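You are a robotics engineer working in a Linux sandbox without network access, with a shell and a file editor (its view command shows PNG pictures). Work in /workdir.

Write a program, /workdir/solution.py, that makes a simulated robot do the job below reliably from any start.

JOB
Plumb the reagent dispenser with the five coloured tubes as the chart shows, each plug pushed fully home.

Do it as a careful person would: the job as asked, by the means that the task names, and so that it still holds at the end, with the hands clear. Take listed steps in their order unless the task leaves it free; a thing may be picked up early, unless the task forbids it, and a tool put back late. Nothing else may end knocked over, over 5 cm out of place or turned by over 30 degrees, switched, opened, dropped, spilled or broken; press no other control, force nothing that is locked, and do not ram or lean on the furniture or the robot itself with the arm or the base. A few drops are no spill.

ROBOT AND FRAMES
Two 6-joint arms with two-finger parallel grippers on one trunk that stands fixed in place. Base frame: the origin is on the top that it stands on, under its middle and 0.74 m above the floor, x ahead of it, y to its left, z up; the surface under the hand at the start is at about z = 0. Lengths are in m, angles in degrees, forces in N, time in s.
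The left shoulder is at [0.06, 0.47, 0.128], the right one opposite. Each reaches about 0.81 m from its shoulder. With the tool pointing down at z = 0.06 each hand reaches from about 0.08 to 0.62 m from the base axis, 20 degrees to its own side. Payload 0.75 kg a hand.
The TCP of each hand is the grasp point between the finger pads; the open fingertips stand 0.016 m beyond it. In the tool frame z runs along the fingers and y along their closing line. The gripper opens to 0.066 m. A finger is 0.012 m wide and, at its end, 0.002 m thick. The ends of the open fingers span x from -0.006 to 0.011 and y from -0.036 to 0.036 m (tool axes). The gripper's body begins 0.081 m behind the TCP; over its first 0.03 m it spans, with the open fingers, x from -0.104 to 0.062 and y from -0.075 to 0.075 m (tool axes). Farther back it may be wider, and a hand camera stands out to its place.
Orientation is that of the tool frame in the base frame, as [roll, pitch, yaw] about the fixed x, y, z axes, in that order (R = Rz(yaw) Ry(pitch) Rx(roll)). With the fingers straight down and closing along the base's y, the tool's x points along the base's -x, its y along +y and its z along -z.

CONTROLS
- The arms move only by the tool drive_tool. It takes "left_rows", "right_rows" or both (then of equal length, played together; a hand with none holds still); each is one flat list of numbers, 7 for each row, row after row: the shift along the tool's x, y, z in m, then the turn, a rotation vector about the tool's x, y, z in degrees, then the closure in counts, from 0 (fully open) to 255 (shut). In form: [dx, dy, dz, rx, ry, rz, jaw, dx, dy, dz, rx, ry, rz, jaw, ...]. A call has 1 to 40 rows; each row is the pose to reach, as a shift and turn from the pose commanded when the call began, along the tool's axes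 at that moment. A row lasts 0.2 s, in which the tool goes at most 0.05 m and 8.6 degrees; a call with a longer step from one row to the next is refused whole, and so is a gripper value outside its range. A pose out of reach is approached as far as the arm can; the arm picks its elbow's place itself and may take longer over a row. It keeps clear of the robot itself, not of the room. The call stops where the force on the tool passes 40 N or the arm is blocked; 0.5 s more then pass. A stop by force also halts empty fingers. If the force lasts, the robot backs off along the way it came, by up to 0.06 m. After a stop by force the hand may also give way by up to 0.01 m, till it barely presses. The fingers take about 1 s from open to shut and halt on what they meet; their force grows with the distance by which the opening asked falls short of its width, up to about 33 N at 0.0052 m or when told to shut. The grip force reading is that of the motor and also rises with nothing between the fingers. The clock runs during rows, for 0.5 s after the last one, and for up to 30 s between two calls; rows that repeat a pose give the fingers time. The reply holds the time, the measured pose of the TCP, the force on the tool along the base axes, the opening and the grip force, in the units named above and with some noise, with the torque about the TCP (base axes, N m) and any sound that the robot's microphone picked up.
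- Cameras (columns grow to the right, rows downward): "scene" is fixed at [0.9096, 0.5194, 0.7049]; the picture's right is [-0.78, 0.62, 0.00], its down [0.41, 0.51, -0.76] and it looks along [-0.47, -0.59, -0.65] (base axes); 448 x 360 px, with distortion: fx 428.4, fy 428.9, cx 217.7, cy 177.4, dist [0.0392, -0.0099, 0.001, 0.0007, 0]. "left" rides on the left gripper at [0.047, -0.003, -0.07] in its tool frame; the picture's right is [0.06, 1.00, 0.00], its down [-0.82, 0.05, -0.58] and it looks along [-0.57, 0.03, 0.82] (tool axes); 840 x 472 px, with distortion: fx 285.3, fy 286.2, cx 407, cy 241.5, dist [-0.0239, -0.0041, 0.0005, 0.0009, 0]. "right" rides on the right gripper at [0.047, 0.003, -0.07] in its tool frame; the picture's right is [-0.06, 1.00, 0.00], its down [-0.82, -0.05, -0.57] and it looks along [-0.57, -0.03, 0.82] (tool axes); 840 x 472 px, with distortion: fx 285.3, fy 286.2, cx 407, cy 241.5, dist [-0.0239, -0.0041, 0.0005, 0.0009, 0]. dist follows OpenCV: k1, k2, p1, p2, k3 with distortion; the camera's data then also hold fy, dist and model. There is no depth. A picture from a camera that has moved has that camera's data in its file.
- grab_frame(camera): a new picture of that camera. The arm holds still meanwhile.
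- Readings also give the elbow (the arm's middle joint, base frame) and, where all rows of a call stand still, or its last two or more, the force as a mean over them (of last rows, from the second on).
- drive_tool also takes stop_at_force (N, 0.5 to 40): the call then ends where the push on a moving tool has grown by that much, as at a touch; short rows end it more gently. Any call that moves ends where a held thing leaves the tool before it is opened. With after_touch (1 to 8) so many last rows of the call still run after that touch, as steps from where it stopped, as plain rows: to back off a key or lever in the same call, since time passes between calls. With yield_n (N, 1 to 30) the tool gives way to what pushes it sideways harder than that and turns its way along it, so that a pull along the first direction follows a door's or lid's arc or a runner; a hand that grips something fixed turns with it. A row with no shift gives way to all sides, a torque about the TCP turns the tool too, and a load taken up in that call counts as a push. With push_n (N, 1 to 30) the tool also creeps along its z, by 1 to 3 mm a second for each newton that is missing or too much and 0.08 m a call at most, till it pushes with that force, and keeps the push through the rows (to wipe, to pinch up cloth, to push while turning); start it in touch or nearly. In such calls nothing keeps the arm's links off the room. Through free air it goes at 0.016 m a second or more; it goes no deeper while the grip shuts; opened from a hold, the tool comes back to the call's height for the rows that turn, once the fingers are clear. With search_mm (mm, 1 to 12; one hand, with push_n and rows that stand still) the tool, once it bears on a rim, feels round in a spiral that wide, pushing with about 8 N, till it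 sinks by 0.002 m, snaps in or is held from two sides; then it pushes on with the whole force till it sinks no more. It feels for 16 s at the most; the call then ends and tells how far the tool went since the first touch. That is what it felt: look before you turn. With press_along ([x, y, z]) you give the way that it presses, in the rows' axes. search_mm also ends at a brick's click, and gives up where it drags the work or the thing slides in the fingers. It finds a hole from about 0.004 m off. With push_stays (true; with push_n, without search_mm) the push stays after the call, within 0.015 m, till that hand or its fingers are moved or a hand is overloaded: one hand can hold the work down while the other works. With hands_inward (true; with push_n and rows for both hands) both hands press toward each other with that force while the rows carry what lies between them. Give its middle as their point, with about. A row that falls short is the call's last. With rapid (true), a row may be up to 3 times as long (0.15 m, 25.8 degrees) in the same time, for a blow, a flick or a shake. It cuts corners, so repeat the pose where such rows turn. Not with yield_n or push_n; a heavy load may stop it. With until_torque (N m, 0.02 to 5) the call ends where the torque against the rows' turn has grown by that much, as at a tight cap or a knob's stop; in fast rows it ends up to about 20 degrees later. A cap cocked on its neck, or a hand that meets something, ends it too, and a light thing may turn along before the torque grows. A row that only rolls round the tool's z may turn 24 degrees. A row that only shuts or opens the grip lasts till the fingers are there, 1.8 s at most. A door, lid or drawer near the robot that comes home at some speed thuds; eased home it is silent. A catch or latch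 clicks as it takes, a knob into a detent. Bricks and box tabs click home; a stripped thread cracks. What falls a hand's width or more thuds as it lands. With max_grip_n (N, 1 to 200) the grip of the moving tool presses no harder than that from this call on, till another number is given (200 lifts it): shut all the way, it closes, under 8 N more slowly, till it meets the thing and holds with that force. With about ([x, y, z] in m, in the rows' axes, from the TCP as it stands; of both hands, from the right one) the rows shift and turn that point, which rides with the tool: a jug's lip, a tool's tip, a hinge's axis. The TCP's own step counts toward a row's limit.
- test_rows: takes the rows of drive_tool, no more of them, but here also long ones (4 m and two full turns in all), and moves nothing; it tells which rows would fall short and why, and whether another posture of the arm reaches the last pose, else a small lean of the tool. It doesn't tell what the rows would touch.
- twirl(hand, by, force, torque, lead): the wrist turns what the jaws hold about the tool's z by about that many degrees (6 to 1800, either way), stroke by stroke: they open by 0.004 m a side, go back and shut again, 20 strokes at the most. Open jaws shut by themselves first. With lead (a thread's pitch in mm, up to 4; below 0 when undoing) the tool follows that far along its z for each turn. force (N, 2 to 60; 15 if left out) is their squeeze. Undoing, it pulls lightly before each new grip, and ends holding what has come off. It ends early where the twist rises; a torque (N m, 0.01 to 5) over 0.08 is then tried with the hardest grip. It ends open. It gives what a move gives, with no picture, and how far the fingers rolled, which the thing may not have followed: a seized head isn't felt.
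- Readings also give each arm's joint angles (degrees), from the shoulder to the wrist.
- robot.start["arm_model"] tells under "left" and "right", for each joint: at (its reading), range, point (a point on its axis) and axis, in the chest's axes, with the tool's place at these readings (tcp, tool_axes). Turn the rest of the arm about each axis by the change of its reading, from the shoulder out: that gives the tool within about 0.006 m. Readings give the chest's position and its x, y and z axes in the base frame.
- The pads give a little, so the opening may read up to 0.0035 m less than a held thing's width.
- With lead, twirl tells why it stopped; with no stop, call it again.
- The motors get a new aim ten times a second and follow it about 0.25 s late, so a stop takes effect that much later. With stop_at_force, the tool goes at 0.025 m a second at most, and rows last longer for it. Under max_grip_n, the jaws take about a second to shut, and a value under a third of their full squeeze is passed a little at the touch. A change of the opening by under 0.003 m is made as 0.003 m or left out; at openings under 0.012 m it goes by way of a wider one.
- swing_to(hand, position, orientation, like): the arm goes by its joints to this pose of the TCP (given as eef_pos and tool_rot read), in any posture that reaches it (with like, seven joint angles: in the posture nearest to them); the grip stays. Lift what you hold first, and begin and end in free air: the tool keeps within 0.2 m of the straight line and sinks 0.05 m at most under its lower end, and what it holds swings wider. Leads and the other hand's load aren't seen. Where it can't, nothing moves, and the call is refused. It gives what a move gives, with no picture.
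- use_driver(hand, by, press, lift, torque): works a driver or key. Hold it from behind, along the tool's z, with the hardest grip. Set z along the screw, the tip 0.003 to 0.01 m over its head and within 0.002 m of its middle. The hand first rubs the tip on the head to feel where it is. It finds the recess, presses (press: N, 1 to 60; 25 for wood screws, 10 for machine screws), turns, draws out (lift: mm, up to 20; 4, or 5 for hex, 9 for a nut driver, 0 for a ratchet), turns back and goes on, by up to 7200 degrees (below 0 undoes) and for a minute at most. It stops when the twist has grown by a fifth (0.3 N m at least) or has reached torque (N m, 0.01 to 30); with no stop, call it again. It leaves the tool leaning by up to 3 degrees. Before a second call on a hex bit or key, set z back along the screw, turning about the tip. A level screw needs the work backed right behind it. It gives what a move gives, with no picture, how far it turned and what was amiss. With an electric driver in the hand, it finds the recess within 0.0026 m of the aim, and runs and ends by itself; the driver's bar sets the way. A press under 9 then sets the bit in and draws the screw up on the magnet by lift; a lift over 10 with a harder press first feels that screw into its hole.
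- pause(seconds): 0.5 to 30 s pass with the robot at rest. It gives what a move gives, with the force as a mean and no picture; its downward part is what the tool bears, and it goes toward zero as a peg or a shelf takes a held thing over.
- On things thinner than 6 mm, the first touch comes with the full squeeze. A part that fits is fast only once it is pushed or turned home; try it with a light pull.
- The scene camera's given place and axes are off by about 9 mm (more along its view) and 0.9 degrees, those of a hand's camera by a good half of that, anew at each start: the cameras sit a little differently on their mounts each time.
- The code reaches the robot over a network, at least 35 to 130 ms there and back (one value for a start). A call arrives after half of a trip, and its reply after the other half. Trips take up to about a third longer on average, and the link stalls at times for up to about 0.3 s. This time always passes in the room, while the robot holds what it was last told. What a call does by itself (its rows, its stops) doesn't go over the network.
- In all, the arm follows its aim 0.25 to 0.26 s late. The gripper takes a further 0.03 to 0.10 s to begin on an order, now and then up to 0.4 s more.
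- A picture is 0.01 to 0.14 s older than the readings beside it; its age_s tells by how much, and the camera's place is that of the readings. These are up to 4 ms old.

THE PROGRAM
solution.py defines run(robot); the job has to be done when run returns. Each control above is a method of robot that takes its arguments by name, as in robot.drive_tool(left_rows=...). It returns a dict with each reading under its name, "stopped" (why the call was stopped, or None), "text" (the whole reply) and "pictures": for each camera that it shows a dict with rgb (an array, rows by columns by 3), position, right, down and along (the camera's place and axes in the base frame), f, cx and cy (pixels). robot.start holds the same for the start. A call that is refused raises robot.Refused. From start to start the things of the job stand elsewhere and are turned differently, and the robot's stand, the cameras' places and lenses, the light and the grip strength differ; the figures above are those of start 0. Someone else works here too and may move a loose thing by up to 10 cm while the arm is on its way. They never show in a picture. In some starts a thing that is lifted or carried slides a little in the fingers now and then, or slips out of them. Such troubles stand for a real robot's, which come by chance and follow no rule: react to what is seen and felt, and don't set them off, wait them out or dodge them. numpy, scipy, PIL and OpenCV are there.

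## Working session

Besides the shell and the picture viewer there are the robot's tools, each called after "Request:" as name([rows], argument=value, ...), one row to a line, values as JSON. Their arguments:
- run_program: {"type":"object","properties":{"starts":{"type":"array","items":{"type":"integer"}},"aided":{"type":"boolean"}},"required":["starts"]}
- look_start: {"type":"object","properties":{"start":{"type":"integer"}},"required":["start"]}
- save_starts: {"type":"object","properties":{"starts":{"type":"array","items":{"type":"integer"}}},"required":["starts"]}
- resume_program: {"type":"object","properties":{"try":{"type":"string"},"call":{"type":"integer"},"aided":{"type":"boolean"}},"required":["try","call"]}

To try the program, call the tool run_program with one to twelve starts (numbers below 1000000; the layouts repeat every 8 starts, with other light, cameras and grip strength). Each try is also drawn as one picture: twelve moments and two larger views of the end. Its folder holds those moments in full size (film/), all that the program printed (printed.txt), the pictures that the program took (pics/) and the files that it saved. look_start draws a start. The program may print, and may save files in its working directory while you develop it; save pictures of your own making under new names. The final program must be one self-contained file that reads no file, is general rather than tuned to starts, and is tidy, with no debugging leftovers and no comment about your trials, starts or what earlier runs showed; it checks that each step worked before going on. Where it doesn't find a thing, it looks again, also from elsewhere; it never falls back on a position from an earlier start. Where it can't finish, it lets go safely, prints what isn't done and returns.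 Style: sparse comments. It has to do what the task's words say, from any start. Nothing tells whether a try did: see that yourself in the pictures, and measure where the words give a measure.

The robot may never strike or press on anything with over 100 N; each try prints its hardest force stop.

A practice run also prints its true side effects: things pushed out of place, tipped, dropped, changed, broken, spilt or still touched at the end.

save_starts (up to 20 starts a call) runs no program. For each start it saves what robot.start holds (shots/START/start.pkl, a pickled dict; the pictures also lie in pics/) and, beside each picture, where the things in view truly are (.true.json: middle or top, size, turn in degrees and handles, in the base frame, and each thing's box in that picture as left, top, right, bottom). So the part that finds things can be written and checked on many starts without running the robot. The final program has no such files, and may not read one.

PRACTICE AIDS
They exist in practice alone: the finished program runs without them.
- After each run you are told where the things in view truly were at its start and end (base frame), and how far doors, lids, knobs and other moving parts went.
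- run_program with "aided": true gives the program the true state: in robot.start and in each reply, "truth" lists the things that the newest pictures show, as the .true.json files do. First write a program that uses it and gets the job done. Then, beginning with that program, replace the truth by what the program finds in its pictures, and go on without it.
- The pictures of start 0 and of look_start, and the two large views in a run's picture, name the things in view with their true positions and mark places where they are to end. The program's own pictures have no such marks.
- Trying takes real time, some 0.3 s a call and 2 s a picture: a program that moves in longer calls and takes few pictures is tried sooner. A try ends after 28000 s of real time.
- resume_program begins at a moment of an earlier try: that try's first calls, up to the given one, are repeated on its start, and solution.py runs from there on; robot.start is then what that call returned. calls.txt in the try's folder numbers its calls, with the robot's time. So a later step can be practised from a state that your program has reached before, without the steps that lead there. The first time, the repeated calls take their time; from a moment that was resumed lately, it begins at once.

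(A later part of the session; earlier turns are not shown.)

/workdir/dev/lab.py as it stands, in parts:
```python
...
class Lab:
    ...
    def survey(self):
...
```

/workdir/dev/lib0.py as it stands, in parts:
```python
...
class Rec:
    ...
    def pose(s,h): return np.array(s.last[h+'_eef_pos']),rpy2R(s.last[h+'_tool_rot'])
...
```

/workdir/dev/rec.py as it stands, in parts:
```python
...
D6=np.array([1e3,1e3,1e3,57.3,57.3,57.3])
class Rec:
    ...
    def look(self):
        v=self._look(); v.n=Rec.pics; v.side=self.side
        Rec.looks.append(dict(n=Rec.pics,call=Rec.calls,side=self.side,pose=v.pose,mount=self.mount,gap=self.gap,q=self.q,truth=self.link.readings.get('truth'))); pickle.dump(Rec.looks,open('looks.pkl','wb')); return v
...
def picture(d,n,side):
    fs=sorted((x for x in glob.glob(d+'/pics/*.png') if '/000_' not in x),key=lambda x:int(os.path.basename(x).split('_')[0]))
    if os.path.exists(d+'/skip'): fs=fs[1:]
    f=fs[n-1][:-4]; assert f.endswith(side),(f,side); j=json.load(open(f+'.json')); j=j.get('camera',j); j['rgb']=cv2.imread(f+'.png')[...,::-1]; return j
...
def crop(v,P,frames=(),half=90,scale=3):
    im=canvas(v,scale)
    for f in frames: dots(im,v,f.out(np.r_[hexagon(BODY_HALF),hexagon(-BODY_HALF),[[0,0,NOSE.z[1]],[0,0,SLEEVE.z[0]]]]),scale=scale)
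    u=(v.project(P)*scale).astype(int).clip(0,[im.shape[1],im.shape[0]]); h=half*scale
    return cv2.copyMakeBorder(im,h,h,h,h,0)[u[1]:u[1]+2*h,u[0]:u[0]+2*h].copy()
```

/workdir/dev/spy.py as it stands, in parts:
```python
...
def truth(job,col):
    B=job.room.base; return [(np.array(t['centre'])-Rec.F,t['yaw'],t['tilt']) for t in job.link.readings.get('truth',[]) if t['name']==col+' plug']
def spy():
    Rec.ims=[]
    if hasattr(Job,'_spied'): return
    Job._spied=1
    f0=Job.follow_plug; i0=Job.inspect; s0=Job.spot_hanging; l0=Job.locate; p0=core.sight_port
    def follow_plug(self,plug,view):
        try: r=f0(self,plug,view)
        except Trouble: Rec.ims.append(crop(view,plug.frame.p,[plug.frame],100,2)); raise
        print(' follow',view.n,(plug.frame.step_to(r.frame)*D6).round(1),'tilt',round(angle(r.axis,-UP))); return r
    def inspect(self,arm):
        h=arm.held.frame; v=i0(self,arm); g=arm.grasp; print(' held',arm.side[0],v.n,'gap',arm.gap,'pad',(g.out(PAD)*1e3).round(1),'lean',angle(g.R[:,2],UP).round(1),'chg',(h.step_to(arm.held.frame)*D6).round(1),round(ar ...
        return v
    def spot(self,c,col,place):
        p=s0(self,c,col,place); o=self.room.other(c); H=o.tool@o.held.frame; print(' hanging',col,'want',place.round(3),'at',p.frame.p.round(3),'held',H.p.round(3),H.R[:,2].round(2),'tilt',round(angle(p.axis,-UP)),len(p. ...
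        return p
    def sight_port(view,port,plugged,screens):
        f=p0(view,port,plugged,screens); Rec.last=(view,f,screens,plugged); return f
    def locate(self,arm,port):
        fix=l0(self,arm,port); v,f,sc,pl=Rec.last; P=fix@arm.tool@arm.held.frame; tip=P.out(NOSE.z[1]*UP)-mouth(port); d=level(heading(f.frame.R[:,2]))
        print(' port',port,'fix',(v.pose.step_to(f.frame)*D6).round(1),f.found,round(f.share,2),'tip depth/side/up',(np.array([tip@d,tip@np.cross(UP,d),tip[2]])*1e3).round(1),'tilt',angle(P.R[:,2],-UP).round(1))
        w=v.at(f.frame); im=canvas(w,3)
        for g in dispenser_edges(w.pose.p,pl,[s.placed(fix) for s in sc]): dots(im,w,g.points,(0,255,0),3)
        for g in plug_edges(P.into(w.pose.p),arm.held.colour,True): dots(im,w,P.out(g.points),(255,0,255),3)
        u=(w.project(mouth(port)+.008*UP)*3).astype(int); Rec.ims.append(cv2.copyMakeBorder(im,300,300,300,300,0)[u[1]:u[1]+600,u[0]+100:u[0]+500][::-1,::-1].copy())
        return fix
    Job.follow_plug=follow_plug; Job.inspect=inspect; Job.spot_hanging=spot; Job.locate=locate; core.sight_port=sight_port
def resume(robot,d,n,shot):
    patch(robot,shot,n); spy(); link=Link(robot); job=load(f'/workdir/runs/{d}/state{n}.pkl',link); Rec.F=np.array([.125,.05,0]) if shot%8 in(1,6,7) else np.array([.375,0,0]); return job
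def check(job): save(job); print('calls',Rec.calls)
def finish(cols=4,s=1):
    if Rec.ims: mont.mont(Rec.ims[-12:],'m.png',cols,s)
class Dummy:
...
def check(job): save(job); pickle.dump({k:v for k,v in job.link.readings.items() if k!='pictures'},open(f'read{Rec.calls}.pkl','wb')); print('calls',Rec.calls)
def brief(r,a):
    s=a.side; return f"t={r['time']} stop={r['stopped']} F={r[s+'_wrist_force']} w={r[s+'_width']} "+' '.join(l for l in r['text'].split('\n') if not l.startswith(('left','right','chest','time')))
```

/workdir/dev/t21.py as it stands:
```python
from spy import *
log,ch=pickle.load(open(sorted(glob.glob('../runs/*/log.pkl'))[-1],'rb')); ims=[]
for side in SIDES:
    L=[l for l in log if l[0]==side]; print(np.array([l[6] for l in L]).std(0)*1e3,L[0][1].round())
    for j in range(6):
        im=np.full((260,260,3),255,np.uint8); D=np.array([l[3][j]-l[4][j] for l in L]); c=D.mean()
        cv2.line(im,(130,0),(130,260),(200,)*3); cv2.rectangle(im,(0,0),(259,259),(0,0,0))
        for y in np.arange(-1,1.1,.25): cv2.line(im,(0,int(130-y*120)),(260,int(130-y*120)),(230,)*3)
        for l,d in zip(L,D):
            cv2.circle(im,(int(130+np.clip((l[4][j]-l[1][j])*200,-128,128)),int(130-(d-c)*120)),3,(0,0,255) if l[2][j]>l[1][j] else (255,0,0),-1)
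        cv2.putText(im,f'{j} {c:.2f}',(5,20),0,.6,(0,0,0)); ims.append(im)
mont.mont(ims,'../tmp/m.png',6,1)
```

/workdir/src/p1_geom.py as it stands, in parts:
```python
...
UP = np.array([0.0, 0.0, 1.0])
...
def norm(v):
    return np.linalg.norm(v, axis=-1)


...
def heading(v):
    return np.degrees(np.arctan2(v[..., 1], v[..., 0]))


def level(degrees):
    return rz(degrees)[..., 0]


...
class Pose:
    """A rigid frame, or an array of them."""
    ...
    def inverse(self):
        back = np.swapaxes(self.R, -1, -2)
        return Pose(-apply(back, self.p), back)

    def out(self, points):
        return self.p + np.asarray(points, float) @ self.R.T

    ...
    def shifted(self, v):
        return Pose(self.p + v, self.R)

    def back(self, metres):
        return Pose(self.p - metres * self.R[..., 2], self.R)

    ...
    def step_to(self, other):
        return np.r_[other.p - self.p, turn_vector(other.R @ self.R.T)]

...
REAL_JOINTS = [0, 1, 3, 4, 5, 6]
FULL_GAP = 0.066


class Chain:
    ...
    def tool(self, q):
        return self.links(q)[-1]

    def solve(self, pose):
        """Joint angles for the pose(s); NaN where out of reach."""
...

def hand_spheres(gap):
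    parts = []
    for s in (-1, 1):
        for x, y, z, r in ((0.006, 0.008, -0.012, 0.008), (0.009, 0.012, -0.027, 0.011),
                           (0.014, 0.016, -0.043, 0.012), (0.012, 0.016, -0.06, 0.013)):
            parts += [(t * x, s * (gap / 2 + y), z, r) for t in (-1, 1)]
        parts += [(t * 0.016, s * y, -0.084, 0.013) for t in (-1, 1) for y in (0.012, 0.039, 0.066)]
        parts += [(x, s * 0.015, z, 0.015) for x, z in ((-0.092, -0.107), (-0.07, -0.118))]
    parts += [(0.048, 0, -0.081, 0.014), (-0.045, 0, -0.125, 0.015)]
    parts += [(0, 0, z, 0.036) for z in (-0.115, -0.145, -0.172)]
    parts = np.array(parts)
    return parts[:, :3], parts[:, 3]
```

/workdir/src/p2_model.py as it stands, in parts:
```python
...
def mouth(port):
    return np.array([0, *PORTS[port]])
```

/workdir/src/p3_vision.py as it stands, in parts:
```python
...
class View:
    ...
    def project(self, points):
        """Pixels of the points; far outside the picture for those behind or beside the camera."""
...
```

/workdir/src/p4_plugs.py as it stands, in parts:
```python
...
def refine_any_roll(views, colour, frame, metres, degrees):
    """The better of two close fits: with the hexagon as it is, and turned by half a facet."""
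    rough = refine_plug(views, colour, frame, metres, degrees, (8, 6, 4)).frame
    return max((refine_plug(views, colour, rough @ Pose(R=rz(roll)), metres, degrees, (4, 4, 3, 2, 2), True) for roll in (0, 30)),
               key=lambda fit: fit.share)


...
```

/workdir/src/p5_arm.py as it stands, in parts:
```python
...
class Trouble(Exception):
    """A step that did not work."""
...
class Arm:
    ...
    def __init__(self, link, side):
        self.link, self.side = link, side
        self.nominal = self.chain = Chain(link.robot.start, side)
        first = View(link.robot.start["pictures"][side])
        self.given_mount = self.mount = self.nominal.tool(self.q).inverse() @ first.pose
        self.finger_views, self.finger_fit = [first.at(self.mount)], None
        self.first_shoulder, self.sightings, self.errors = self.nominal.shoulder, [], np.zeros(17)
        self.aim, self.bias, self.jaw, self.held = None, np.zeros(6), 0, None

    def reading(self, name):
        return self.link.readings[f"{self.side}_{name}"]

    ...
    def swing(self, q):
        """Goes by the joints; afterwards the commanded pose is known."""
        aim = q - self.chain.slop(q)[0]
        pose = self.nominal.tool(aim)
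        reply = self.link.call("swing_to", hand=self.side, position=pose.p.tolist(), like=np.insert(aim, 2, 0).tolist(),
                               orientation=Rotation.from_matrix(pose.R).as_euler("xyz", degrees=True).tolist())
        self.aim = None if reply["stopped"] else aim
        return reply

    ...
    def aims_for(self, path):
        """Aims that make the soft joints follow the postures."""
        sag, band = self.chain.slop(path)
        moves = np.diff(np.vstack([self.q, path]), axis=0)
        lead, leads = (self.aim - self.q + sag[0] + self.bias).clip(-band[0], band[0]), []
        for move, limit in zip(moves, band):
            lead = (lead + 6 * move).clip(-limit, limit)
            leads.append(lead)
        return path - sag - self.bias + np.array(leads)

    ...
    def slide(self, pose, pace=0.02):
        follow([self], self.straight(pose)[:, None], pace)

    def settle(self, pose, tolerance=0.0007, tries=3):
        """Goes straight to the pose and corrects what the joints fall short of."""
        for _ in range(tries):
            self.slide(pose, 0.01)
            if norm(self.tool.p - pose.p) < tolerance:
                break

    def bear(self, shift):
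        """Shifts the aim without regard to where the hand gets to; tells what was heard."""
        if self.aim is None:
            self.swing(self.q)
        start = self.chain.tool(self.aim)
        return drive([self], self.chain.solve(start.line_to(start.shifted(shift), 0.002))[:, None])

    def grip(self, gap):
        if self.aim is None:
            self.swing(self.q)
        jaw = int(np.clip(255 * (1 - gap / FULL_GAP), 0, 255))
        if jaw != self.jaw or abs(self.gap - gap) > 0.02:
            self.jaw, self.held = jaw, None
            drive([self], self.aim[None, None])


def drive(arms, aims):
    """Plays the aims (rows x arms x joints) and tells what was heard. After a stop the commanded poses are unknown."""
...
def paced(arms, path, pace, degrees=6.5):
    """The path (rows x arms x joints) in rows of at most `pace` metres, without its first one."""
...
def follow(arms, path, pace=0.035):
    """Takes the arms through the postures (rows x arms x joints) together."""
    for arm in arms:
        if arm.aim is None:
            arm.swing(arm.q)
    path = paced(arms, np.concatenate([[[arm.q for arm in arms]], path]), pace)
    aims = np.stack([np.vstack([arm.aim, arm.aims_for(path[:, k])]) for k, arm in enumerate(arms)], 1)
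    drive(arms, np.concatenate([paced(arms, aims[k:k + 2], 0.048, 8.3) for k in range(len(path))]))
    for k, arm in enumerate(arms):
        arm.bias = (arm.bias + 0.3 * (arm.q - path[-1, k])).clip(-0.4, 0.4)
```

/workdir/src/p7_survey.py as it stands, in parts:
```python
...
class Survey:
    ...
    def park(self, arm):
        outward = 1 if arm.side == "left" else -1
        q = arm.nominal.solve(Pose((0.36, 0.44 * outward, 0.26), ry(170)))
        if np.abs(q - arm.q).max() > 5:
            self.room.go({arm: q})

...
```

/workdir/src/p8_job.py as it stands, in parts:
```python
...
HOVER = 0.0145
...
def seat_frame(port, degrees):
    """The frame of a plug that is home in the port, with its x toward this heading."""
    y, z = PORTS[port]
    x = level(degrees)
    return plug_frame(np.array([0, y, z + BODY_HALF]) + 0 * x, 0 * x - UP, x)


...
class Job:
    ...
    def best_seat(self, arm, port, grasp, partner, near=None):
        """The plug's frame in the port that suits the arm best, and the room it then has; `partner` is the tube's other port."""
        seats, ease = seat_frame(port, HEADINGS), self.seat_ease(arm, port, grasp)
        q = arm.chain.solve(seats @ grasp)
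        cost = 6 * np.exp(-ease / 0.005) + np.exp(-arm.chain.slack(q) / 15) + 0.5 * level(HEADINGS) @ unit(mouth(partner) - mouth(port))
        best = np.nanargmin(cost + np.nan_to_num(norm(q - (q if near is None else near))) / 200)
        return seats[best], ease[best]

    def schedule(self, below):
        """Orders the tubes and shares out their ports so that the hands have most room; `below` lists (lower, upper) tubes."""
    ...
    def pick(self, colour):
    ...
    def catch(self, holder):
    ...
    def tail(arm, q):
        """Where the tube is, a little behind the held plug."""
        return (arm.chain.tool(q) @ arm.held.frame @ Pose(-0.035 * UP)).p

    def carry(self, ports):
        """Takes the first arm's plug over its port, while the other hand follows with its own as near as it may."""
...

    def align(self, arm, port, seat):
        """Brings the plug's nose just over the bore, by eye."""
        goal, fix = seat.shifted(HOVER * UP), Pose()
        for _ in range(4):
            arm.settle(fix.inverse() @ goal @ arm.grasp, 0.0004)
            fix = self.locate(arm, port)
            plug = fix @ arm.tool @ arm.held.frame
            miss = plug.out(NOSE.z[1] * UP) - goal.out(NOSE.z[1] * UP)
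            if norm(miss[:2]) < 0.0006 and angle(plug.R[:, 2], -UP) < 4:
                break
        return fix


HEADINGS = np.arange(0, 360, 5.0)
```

Request:
resume_program(try="020_start3", call=65, aided=true)

```text
start 3: the program ran to its end; ended at 146 s after 48 calls; force stops 0; side effects: plumb blue tube a is still touched; plumb blue tube b is still touched; picture: runs/026_start3/film.png
truly, at the start (base frame, m): red tube middle [0.484, -0.176, 0.003]; red plug middle [0.508, -0.055, 0.007], turned -81.0 degrees; red plug middle [0.472, -0.053, 0.007], turned -81.0 degrees; yellow tube middle [0.495, 0.207, 0.003]; yellow plug middle [0.494, 0.086, 0.007], turned -153.0 degrees; yellow plug middle [0.461, 0.099, 0.007], turned -173.0 degrees; blue tube middle [0.544, 0.256, 0.003]; blue plug middle [0.559, 0.169, 0.007], turned -88.0 degrees; blue plug middle [0.523, 0.17, 0.007], turned -88.0 degrees; green tube middle [0.566, 0.011, 0.003]; green plug middle [0.582, -0.072, 0.007], turned -90.0 degrees; green plug middle [0.546, -0.07, 0.007], turned -81.0 degrees; orange tube middle [0.564, -0.338, 0.003]; orange plug middle [0.567, -0.25, 0.007], turned -74.0 degrees; orange plug middle [0.532, -0.256, 0.007], turned -77.0 degrees; tubing chart middle [0.188, 0.148, 0.133], turned 89.0 degrees
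truly, at the end (base frame, m): red tube middle [0.484, -0.176, 0.003]; red plug middle [0.508, -0.055, 0.007], turned -81.0 degrees; red plug middle [0.472, -0.053, 0.007], turned -81.0 degrees; yellow tube middle [0.495, 0.207, 0.003]; yellow plug middle [0.494, 0.086, 0.007], turned -166.0 degrees; yellow plug middle [0.461, 0.099, 0.007], turned -175.0 degrees; blue tube middle [0.415, -0.114, 0.159]; blue plug middle [0.375, -0.074, 0.089], turned -40.0 degrees; blue plug middle [0.376, -0.157, 0.161], turned -22.0 degrees; green tube middle [0.566, 0.011, 0.003]; green plug middle [0.582, -0.072, 0.007], turned -90.0 degrees; green plug middle [0.546, -0.07, 0.007], turned -81.0 degrees; orange tube middle [0.564, -0.338, 0.003]; orange plug middle [0.567, -0.25, 0.007], turned -74.0 degrees; orange plug middle [0.532, -0.256, 0.007], turned -77.0 degrees; rinse bottle middle [0.375, -0.157, 0.064], turned 90.0 degrees
```

```bash
cd /workdir/dev; python t21.py
```

```text
[0.8331 0.8142 1.4886] [ 66.  33.  79. -38.  31.  46.]
[0.6367 0.656  0.7604] [  23.   12.  103.   56.   70. -107.]
```

View /workdir/tmp/m.png

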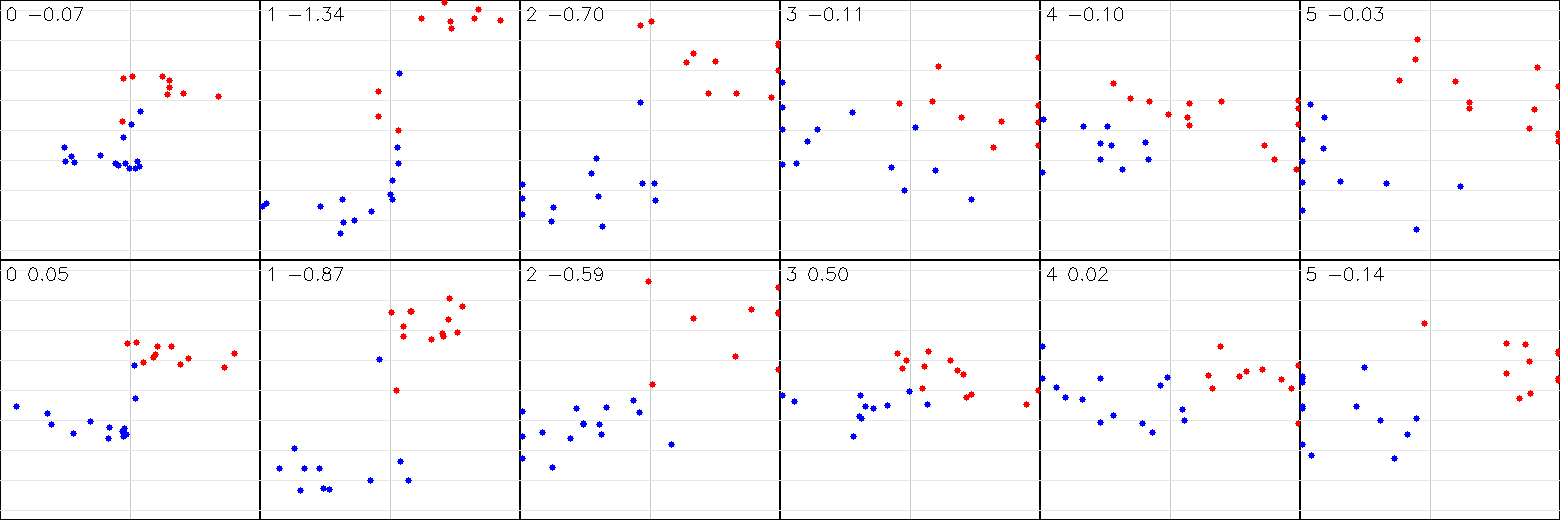

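```bash
cd /workdir; python - <<'E'
p='src/p1_geom.py'; s=open(p).read()
s=s.replace('''FULL_GAP = 0.066
''','''STIFFNESS = np.array([75.0, 170.0, 220.0, 42.0, 52.0, 9.0])
FULL_GAP = 0.066
''')
s=s.replace('''

def hand_spheres(''','''
    def give(self, q, point, force):
        """How far the aims must lead the soft joints for this point of the tool to exert the force."""
        moved = (self.tool(q + 0.01 * np.eye(6)) @ Pose(point)).p - self.tool(q).out(point)
        return np.degrees(moved @ force / np.radians(0.01) / STIFFNESS)


def hand_spheres(''')
open(p,'w').write(s)
p='src/p5_arm.py'; s=open(p).read()
a=s.index('    def bear('); b=s.index('    def grip(')
s=s[:a]+'''    def press(self, poses, force):
        """Heads through the poses while the held plug is pushed down with this extra force; tells what was heard."""
        if self.aim is None:
            self.swing(self.q)
        corners = np.array([self.q] + [self.chain.solve(pose) for pose in poses])
        if np.isnan(corners).any():
            raise Trouble("a pose is out of reach")
        path = paced([self], corners[:, None], 0.001, 1.0)[:, 0]
        path = np.vstack([path, path[-1:].repeat(max(3 - len(path), 1), 0)])
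        load = self.chain.give(self.q, self.held.frame.p, -force * UP)
        loads = self.load + (load - self.load) * np.minimum(np.arange(1, len(path) + 1) / 3, 1)[:, None]
        aims, self.load = self.aims_for(path) + loads, load
        return drive([self], aims[:, None])

'''+s[b:]
s=s.replace("(self.aim - self.q + sag[0] + self.bias)","(self.aim - self.load - self.q + sag[0] + self.bias)")
s=s.replace("self.aim, self.bias, self.jaw, self.held = None, np.zeros(6), 0, None","self.aim, self.bias, self.load, self.jaw, self.held = None, np.zeros(6), 0, 0, None")
s=s.replace('''        self.aim = None if reply["stopped"] else aim
''','''        self.aim, self.load = None if reply["stopped"] else aim, 0
''')
s=s.replace('''        arm.bias = (arm.bias + 0.3 * (arm.q - path[-1, k])).clip(-0.4, 0.4)''','''        arm.bias, arm.load = (arm.bias + 0.3 * (arm.q - path[-1, k])).clip(-0.4, 0.4), 0''')
open(p,'w').write(s)
E
cat > dev/e9.py <<'E'
from spy import *
def run(robot):
    job=resume(robot,'020_start3',65,3); log=[]
    for a in job.arms: a.load=0
    try:
        a,port=list(job.ports.items())[0]; seat=job.seat
        fix=job.align(a,port,seat); d=level(heading(a.tool.R[:,2])); s=np.cross(UP,d)
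        H=fix.inverse()@seat.shifted(.01*UP)@a.grasp
        def rep(): 
            P=fix@a.tool@a.held.frame; t=P.out(NOSE.z[1]*UP)-mouth(port); return (np.array([t@d,t@s,t[2]])*1e3).round(1).tolist()
        for od,os_ in ((0,0),(-1,0),(1,0),(-2,0),(-.5,1),(-.5,-1),(-.5,2),(-.5,-2),(2,0),(-3,0),(-.5,0)):
            T=H.shifted(.001*(od*d+os_*s)); a.settle(T.shifted(.003*UP),.0005); o=[rep()]
            for z,F in ((0,1),(-1,4),(-2,4)): h=a.press([T.shifted(.001*z*UP)],F); o.append(rep())
            print(od,os_,*o,a.reading('wrist_force'),h,truth(job,'blue')[0][2])
        for F in (8,11,14,17,20,23):
            z=rep()[2]*1e-3; h=a.press([T.shifted(max(z-.003,-.011)*UP)],F); print(F,rep(),a.reading('wrist_force'),(T.step_to(a.tool)*D6)[3:].round(1),h,truth(job,'blue')[0])
            if h: break
        job.locate(a,port)
    except Exception: print(traceback.format_exc()[-700:])
    finish(6,.6)
E
```

```text
(no output)
```

Request:
resume_program(try="020_start3", call=65, aided=true)

```text
start 3: the program ran to its end; ended at 189 s after 75 calls; force stops 0; side effects: plumb blue tube a is still touched; plumb blue tube b is still touched; picture: runs/027_start3/film.png
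truly, at the start (base frame, m): red tube middle [0.484, -0.176, 0.003]; red plug middle [0.508, -0.055, 0.007], turned -81.0 degrees; red plug middle [0.472, -0.053, 0.007], turned -81.0 degrees; yellow tube middle [0.495, 0.207, 0.003]; yellow plug middle [0.494, 0.086, 0.007], turned -153.0 degrees; yellow plug middle [0.461, 0.099, 0.007], turned -173.0 degrees; blue tube middle [0.544, 0.256, 0.003]; blue plug middle [0.559, 0.169, 0.007], turned -88.0 degrees; blue plug middle [0.523, 0.17, 0.007], turned -88.0 degrees; green tube middle [0.566, 0.011, 0.003]; green plug middle [0.582, -0.072, 0.007], turned -90.0 degrees; green plug middle [0.546, -0.07, 0.007], turned -81.0 degrees; orange tube middle [0.564, -0.338, 0.003]; orange plug middle [0.567, -0.25, 0.007], turned -74.0 degrees; orange plug middle [0.532, -0.256, 0.007], turned -77.0 degrees; tubing chart middle [0.188, 0.148, 0.133], turned 89.0 degrees
truly, at the end (base frame, m): red tube middle [0.484, -0.176, 0.003]; red plug middle [0.508, -0.055, 0.007], turned -81.0 degrees; red plug middle [0.472, -0.053, 0.007], turned -81.0 degrees; yellow tube middle [0.495, 0.207, 0.003]; yellow plug middle [0.494, 0.086, 0.007], turned -166.0 degrees; yellow plug middle [0.461, 0.099, 0.007], turned -175.0 degrees; blue tube middle [0.411, -0.105, 0.151]; blue plug middle [0.375, -0.072, 0.07], turned -39.0 degrees; blue plug middle [0.375, -0.157, 0.153], turned -23.0 degrees; green tube middle [0.566, 0.011, 0.003]; green plug middle [0.582, -0.072, 0.007], turned -90.0 degrees; green plug middle [0.546, -0.07, 0.007], turned -81.0 degrees; orange tube middle [0.564, -0.338, 0.003]; orange plug middle [0.567, -0.25, 0.007], turned -74.0 degrees; orange plug middle [0.532, -0.256, 0.007], turned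 -77.0 degrees; rinse bottle middle [0.375, -0.157, 0.064], turned 90.0 degrees
 held l 1 gap 0.0146 pad [-1.4  0.1 -0.9] lean 51.0 chg [-0.3 -0.1  0.4  0.3  6.6  0.9] 0.83
 port valve 1 fix [-1.6  0.2 -0.6 -0.1  0.3 -0.2] 50 0.78 tip depth/side/up [-2.  -0.8  5.1] tilt 6.5
 held l 2 gap 0.0146 pad [-1.2  0.1 -1. ] lean 52.3 chg [-0.1  0.   0.1  0.5  1.4  0.1] 0.88
 port valve 1 fix [-1.5  0.3 -0.2 -0.1  0.4 -0.2] 47 0.72 tip depth/side/up [-0.1  0.6  5.2] tilt 1.5
0 0 [1.1, -0.3, 4.9] [0.1, 0.1, -0.1] [0.3, -0.2, -2.8] [0.0, -0.2, -3.0] [3.6, -8.4, 2.4]  0
-1 0 [-2.0, -0.6, 2.3] [-1.3, -0.2, -0.4] [-1.4, -0.1, -2.1] [-1.5, -0.2, -3.4] [-3.9, 9.7, 7.7]  3
1 0 [1.1, 0.5, 4.3] [1.4, -0.4, 0.5] [1.5, -0.4, 0.5] [1.9, -0.4, 0.5] [-1.6, 0.7, 8.9]  3
-2 0 [-2.4, -1.0, 4.2] [-1.4, -0.2, 0.1] [-1.3, -0.1, -1.5] [-1.3, -0.1, -1.6] [-0.6, -0.1, 6.2]  3
-0.5 1 [-0.3, 2.1, 3.5] [0.4, 2.9, 0.8] [1.0, 2.3, 0.7] [0.9, 2.3, 0.8] [1.2, 2.5, 9.3]  4
-0.5 -1 [-0.7, -1.7, 3.2] [0.5, -2.6, 0.7] [0.3, -2.6, 0.6] [0.4, -2.6, 0.6] [-0.1, 0.5, 8.9]  4
-0.5 2 [-0.2, 2.1, 3.0] [-1.1, -0.1, 0.4] [-1.1, -0.1, -2.6] [-1.1, -0.1, -2.7] [-0.5, -2.1, 5.5]  3
-0.5 -2 [-0.0, -2.4, 3.7] [-1.2, -0.3, -0.3] [-1.0, -0.2, -2.6] [-0.9, -0.1, -3.7] [-3.7, 8.9, 8.0]  2
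2 0 [2.3, -0.2, 4.0] [3.1, -0.2, 0.6] [3.4, -0.2, 0.6] [3.4, -0.2, 0.6] [0.2, 0.4, 10.1]  2
-3 0 [-2.7, -0.3, 3.1] [-2.5, 0.3, 0.3] [-2.5, 0.4, 0.3] [-2.2, 0.4, 0.2] [-0.9, 3.5, 10.6]  1
-0.5 0 [-0.0, -0.3, 3.0] [-0.8, 0.2, 0.5] [-0.9, 0.1, -2.2] [-0.7, 0.1, -2.6] [-1.0, 2.5, 8.1]  2
8 [-0.7, -0.1, -5.7] [-1.4, 0.7, 11.9] [-0.  -0.  -0.1]  (array([ 0.   , -0.072,  0.074]), -40.0, 2)
11 [-0.8, -0.2, -9.2] [-1.0, 1.0, 17.0] [-0.1  0.1  0.2] heard: snap (array([ 0.   , -0.072,  0.07 ]), -39.0, 2)
 held l 3 gap 0.0146 pad [-0.8  0.  -0.5] lean 49.1 chg [-0.7  0.1  0.1 -1.3 -3.2 -0.6] 0.8
 port valve 1 fix [-1.3  0.3 -0.5 -0.1  0.6 -0.2] 29 0.67 tip depth/side/up [ 1.  -0.  -9.2] tilt 3.1
```

```bash
cd /workdir; python - <<'E'
p='src/p8_job.py'; s=open(p).read()
a=s.index('    def align('); b=s.index('HEADINGS = ')
s=s[:a]+'''    def align(self, arm, port, seat):
        """Brings the plug's nose over the bore by eye; returns the seat as the arm's own readings have it."""
        goal = seat
        for _ in range(4):
            arm.settle((goal @ arm.grasp).shifted(HOVER * UP), 0.001, 2)
            goal = self.locate(arm, port).inverse() @ seat
            miss = arm.tool.step_to((goal @ arm.grasp).shifted(HOVER * UP))
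            if norm(miss[:3]) < 0.0035 and norm(miss[3:]) < np.radians(4):
                return goal
        raise Trouble(f"the plug could not be lined up with {port}")

    def insert(self, arm, port, seat):
        """Feels for the bore with a light push, then pushes harder till the plug snaps home."""
        def height():
            return (arm.tool @ arm.held.frame).p[2] - goal.p[2]

        for attempt, (ahead, aside) in enumerate(PROBES):
            if attempt % 3 == 0:
                goal = self.align(arm, port, seat)
            home = (goal @ arm.grasp).shifted(goal.R @ [-ahead, aside, 0])
            arm.settle(home.shifted(0.013 * UP), 0.0007, 2)
            arm.press([home.shifted(0.01 * UP)], 1)
            heard = arm.press([home.shifted(0.0085 * UP)], 4)
            if 0.0082 < height() < 0.0102:
                heard += arm.press([home.shifted(0.0075 * UP)], 7)
            if height() < 0.0082:
                break
        else:
            arm.slide(home.shifted(0.025 * UP))
            raise Trouble(f"the bore of {port} was not found")
        home = home.shifted((arm.tool.p - home.p) * [1, 1, 0])
        for force in (8, 11, 14, 17, 20, 23, 26):
            if "snap" in heard:
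                break
            heard = arm.press([home.shifted(max(height() - 0.003, -0.001) * UP)], force)
        arm.press([arm.tool], 0)
        self.room.plugged[port] = arm.held.colour
        self.let_go(arm)
        if not self.is_home(arm, port):
            raise Trouble(f"the plug in {port} is not home")

    def let_go(self, arm):
        arm.grip(0.027)
        arm.slide(arm.tool.back(0.035), 0.012)

    def is_home(self, arm, port):
        view = arm.look()
        view.pose = sight_port(view, port, self.room.plugged, []).frame
        fit = refine_any_roll([view], self.room.plugged[port], seat_frame(port, heading(view.pose.p - mouth(port))), (0.0003, 0.0003, 0.003), (1, 1, 20))
        self.last = fit, view
        return fit.share > 0.4 and fit.frame.p[2] - seat_frame(port, 0).p[2] < 0.0012

    def follow_on(self, arm, port, partner):
        """Takes the second plug of a tube over its port."""
        seat, ease = self.best_seat(arm, port, arm.grasp, partner, arm.q)
        anchor, tether = seat_frame(partner, 0).out(-0.035 * UP), self.tether[arm.held.colour]
        self.room.go({arm: arm.chain.solve((seat @ arm.grasp).shifted((HOVER + 0.02) * UP))}, 0.025,
                     leeway=lambda paths: tether - 0.015 - norm(self.tail(arm, paths[arm]) - anchor))
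        return seat

    def plumb(self, colour, ports):
        (first, port), (second, later) = ports.items()
        self.pick(colour)
        self.catch(first if first.held else second)
        self.insert(first, port, self.carry(ports))
        self.survey.park(first)
        self.insert(second, later, self.follow_on(second, later, port))
        self.survey.park(second)


PROBES = 0.001 * np.array([(-0.5, 0), (-2, 0), (1.2, 0), (-0.5, 0), (-3.3, 0), (2.6, 0), (-1, 1.5), (-1, -1.5), (0.5, 0)])
'''+s[b:]
open(p,'w').write(s)
p='dev/spy.py'; s=open(p).read()
s=s.replace("    Job.follow_plug=follow_plug;","""    h0=Job.is_home; pr0=Arm.press
    def is_home(self,arm,port):
        r=h0(self,arm,port); f,v=self.last; self.last=None; print(' home',port,r,((f.frame.p-seat_frame(port,0).p)*1e3).round(1),round(f.share,2),[t for t in truth(self,self.room.plugged[port]) if abs(t[0][1]-PORTS[port][0])<.01]); Rec.ims.append(crop(v,f.frame.p,[f.frame],100,2)[::-1,::-1].copy()); return r
    def press(self,poses,force):
        h=pr0(self,poses,force); P=self.tool@self.held.frame; port=min(PORTS,key=lambda p:abs(PORTS[p][0]-P.p[1])); print(f' [{force}N',round((P.p[2]-seat_frame(port,0).p[2])*1e3,1),h[7:]+']',end=''); return h
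    Job.is_home=is_home; Arm.press=press
    Job.follow_plug=follow_plug;""")
s=s.replace("u=(w.project(mouth(port)+.008*UP)*3).astype(int); Rec.ims.append(cv2.copyMakeBorder(im,300,300,300,300,0)[u[1]:u[1]+600,u[0]+100:u[0]+500][::-1,::-1].copy())","u=(w.project(mouth(port)+.008*UP)*3).astype(int); Rec.ims.append(cv2.copyMakeBorder(im,300,300,300,300,0)[u[1]+100:u[1]+500,u[0]+100:u[0]+500][::-1,::-1].copy())")
s=s.replace("Rec.ims[-12:]","Rec.ims[-24:]")
open(p,'w').write(s)
E
cat > dev/e9.py <<'E'
from spy import *
def run(robot):
    job=resume(robot,'020_start3',65,3); log=[]
    for a in job.arms: a.load=0
    try:
        (a,port),(b,later)=job.ports.items(); plan=job.schedule([])
        job.insert(a,port,job.seat); job.survey.park(a)
        job.insert(b,later,job.follow_on(b,later,port)); job.survey.park(b); check(job); robot.grab_frame(camera='scene'); Rec.calls+=1; Rec.pics+=1
        for col,ports in plan[1:3]:
            print(col); job.plumb(col,ports); check(job); job.link.picture('scene')
    except Exception: print(traceback.format_exc()[-700:])
    finish(6,.6)
E
```

```text
(no output)
```

Request:
resume_program(try="020_start3", call=65, aided=true)

```text
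start 3: the program ran to its end; ended at 167 s after 48 calls; force stops 0; side effects: plumb red tube a is still touched; picture: runs/028_start3/film.png
truly, at the start (base frame, m): red tube middle [0.484, -0.176, 0.003]; red plug middle [0.508, -0.055, 0.007], turned -81.0 degrees; red plug middle [0.472, -0.053, 0.007], turned -81.0 degrees; yellow tube middle [0.495, 0.207, 0.003]; yellow plug middle [0.494, 0.086, 0.007], turned -153.0 degrees; yellow plug middle [0.461, 0.099, 0.007], turned -173.0 degrees; blue tube middle [0.544, 0.256, 0.003]; blue plug middle [0.559, 0.169, 0.007], turned -88.0 degrees; blue plug middle [0.523, 0.17, 0.007], turned -88.0 degrees; green tube middle [0.566, 0.011, 0.003]; green plug middle [0.582, -0.072, 0.007], turned -90.0 degrees; green plug middle [0.546, -0.07, 0.007], turned -81.0 degrees; orange tube middle [0.564, -0.338, 0.003]; orange plug middle [0.567, -0.25, 0.007], turned -74.0 degrees; orange plug middle [0.532, -0.256, 0.007], turned -77.0 degrees; tubing chart middle [0.188, 0.148, 0.133], turned 89.0 degrees
truly, at the end (base frame, m): red tube middle [0.498, -0.156, 0.287]; red plug middle [0.538, -0.138, 0.494], turned -135.0 degrees; red plug middle [0.466, -0.099, 0.077], turned -154.0 degrees; yellow tube middle [0.495, 0.207, 0.003]; yellow plug middle [0.494, 0.086, 0.007], turned -166.0 degrees; yellow plug middle [0.461, 0.099, 0.007], turned -175.0 degrees; blue tube middle [0.414, -0.108, 0.139]; blue plug middle [0.375, -0.072, 0.07], turned -40.0 degrees; blue plug middle [0.375, -0.157, 0.129], turned -24.0 degrees; green tube middle [0.566, 0.011, 0.003]; green plug middle [0.582, -0.072, 0.007], turned -90.0 degrees; green plug middle [0.546, -0.07, 0.007], turned -81.0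 degrees; orange tube middle [0.564, -0.338, 0.003]; orange plug middle [0.567, -0.25, 0.007], turned -161.0 degrees; orange plug middle [0.531, -0.256, 0.007], turned -132.0 degrees; tubing chart middle [0.188, 0.148, 0.133], turned 89.0 degrees
 held l 1 gap 0.0146 pad [-1.4  0.  -0.9] lean 50.6 chg [-0.3 -0.   0.4  0.3  6.3  1. ] 0.85
 port valve 1 fix [-1.6  0.4 -0.1 -0.1  0.3 -0.2] 49 0.83 tip depth/side/up [-3.5 -1.9  4.1] tilt 6.6
 held l 2 gap 0.0146 pad [-1.2  0.  -1. ] lean 52.0 chg [-0.1 -0.1  0.2  0.4  1.4 -0.3] 0.86
 port valve 1 fix [-1.7  0.4 -0.  -0.2  0.4 -0.3] 43 0.66 tip depth/side/up [ 0.2 -1.2  4.8] tilt 1.4
 [1N 11.0 ] [4N 8.6 ] [7N 6.5 ] [8N 5.0 ] [11N 1.2 snap] [0N 1.2 ] home valve 1 True [ 0.3 -0.3  0.7] 0.7 [(array([ 0.   , -0.072,  0.07 ]), -40.0, 0)]
 held r 4 gap 0.0146 pad [-0.6 -0.  -0.9] lean 54.8 chg [-0.1 -0.   0.1  0.6  1.2 -0.4] 0.65
 port bottle C fix [ 1.3 -0.4 -0.1  0.1  0.3  0.3] 38 0.58 tip depth/side/up [-1.  -1.4  3.4] tilt 1.2
 [1N 10.7 ] [4N 8.3 ] [7N 6.7 ] [8N 5.1 ] [11N 0.8 snap] [0N 0.9 ] home bottle C True [-0.1  0.2  0.7] 0.63 [(array([ 0.   , -0.157,  0.129]), -24.0, 1)]
calls 98
red
 follow 7 [-0.2 -0.4  0.3 -0.6 -1.9 -0.2] tilt 90
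 follow 8 [ 0.3 -0.1  0.1  0.1  0.2  0.1] tilt 90
 held r 9 gap 0.0146 pad [-0.2 -0.1 -1.1] lean 53.5 chg [-0.3  0.1  0.4 -0.9  0.6 -0.3] 0.76
File "/workdir/src/p8_job.py", line 334, in plumb
    self.catch(first if first.held else second)
    ~~~~~~~~~~^^^^^^^^^^^^^^^^^^^^^^^^^^^^^^^^^
  File "/workdir/src/p8_job.py", line 217, in catch
    plug = self.spot_hanging(catcher, colour, self.dangle(holder))
  File "/workdir/dev/spy.py", line 17, in spot
    p=s0(self,c,col,place); o=self.room.other(c); H=o.tool@o.held.frame; print(' hanging',col,'want',place.round(3),'at',p.frame.p.round(3),'held',H.p.round(3),H.R[:,2].round(2),'tilt',round(angle(p.axis,-UP)),len(p.views))
  File "/workdir/src/p8_job.py", line 212, in spot_hanging
    raise Trouble(f"the free {colour} plug was not found")
core.Trouble: the free red plug was not found
```

```bash
cd /workdir; ls; ls src dev; wc -l src/*.py dev/*.py; ls runs | tail -8
```

```text
dev
pics
runs
shots
solution.py
src
start0
tmp
dev:
__pycache__
ba0.py
ba1.pkl
ba1.py
ba2.pkl
ba2.py
ba2_starts.pkl
cam.py
ch1.py
collect.py
core.py
draw.py
e1.py
e10.py
e2.py
e3.py
e4.py
e5.py
e6.py
e7.py
e8.py
e9.py
fits.pkl
fr2.py
fs.pkl
fs.py
fs2.py
ke.py
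ke2.py
kin.py
lab.py
lay.py
lib0.py
mont.py
plot.py
reach.py
rec.py
spy.py
t1.py
t10.py
t11.py
t12.py
t13.py
t14.py
t15.py
t16.py
t17.py
t18.py
t19.py
t2.py
t20.py
t21.py
t3.py
t4.py
t5.py
t6.py
t7.py
t8.py
t9.py

src:
p1_geom.py
p2_model.py
p3_vision.py
p4_plugs.py
p5_arm.py
p6_room.py
p7_survey.py
p8_job.py
   303 src/p1_geom.py
    44 src/p2_model.py
   392 src/p3_vision.py
   168 src/p4_plugs.py
   204 src/p5_arm.py
   121 src/p6_room.py
   109 src/p7_survey.py
   342 src/p8_job.py
    21 dev/ba0.py
    70 dev/ba1.py
    78 dev/ba2.py
    25 dev/cam.py
    28 dev/ch1.py
    36 dev/collect.py
     4 dev/core.py
    12 dev/draw.py
     7 dev/e1.py
    15 dev/e10.py
    17 dev/e2.py
    18 dev/e3.py
    20 dev/e4.py
    22 dev/e5.py
     9 dev/e6.py
     5 dev/e7.py
    27 dev/e8.py
    12 dev/e9.py
    24 dev/fr2.py
    21 dev/fs.py
    43 dev/fs2.py
    21 dev/ke.py
    21 dev/ke2.py
    49 dev/kin.py
    63 dev/lab.py
    18 dev/lay.py
    29 dev/lib0.py
    17 dev/mont.py
    14 dev/plot.py
    22 dev/reach.py
    42 dev/rec.py
    47 dev/spy.py
    15 dev/t1.py
    12 dev/t10.py
    11 dev/t11.py
    22 dev/t12.py
     8 dev/t13.py
     8 dev/t14.py
    50 dev/t15.py
    39 dev/t16.py
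    39 dev/t17.py
    50 dev/t18.py
    10 dev/t19.py
    13 dev/t2.py
    10 dev/t20.py
    12 dev/t21.py
    15 dev/t3.py
    19 dev/t4.py
    16 dev/t5.py
    12 dev/t6.py
     5 dev/t7.py
    31 dev/t8.py
     8 dev/t9.py
  2945 total
023_start3
024_start3
024_start8
025_start3
025_start8
026_start3
027_start3
028_start3
```

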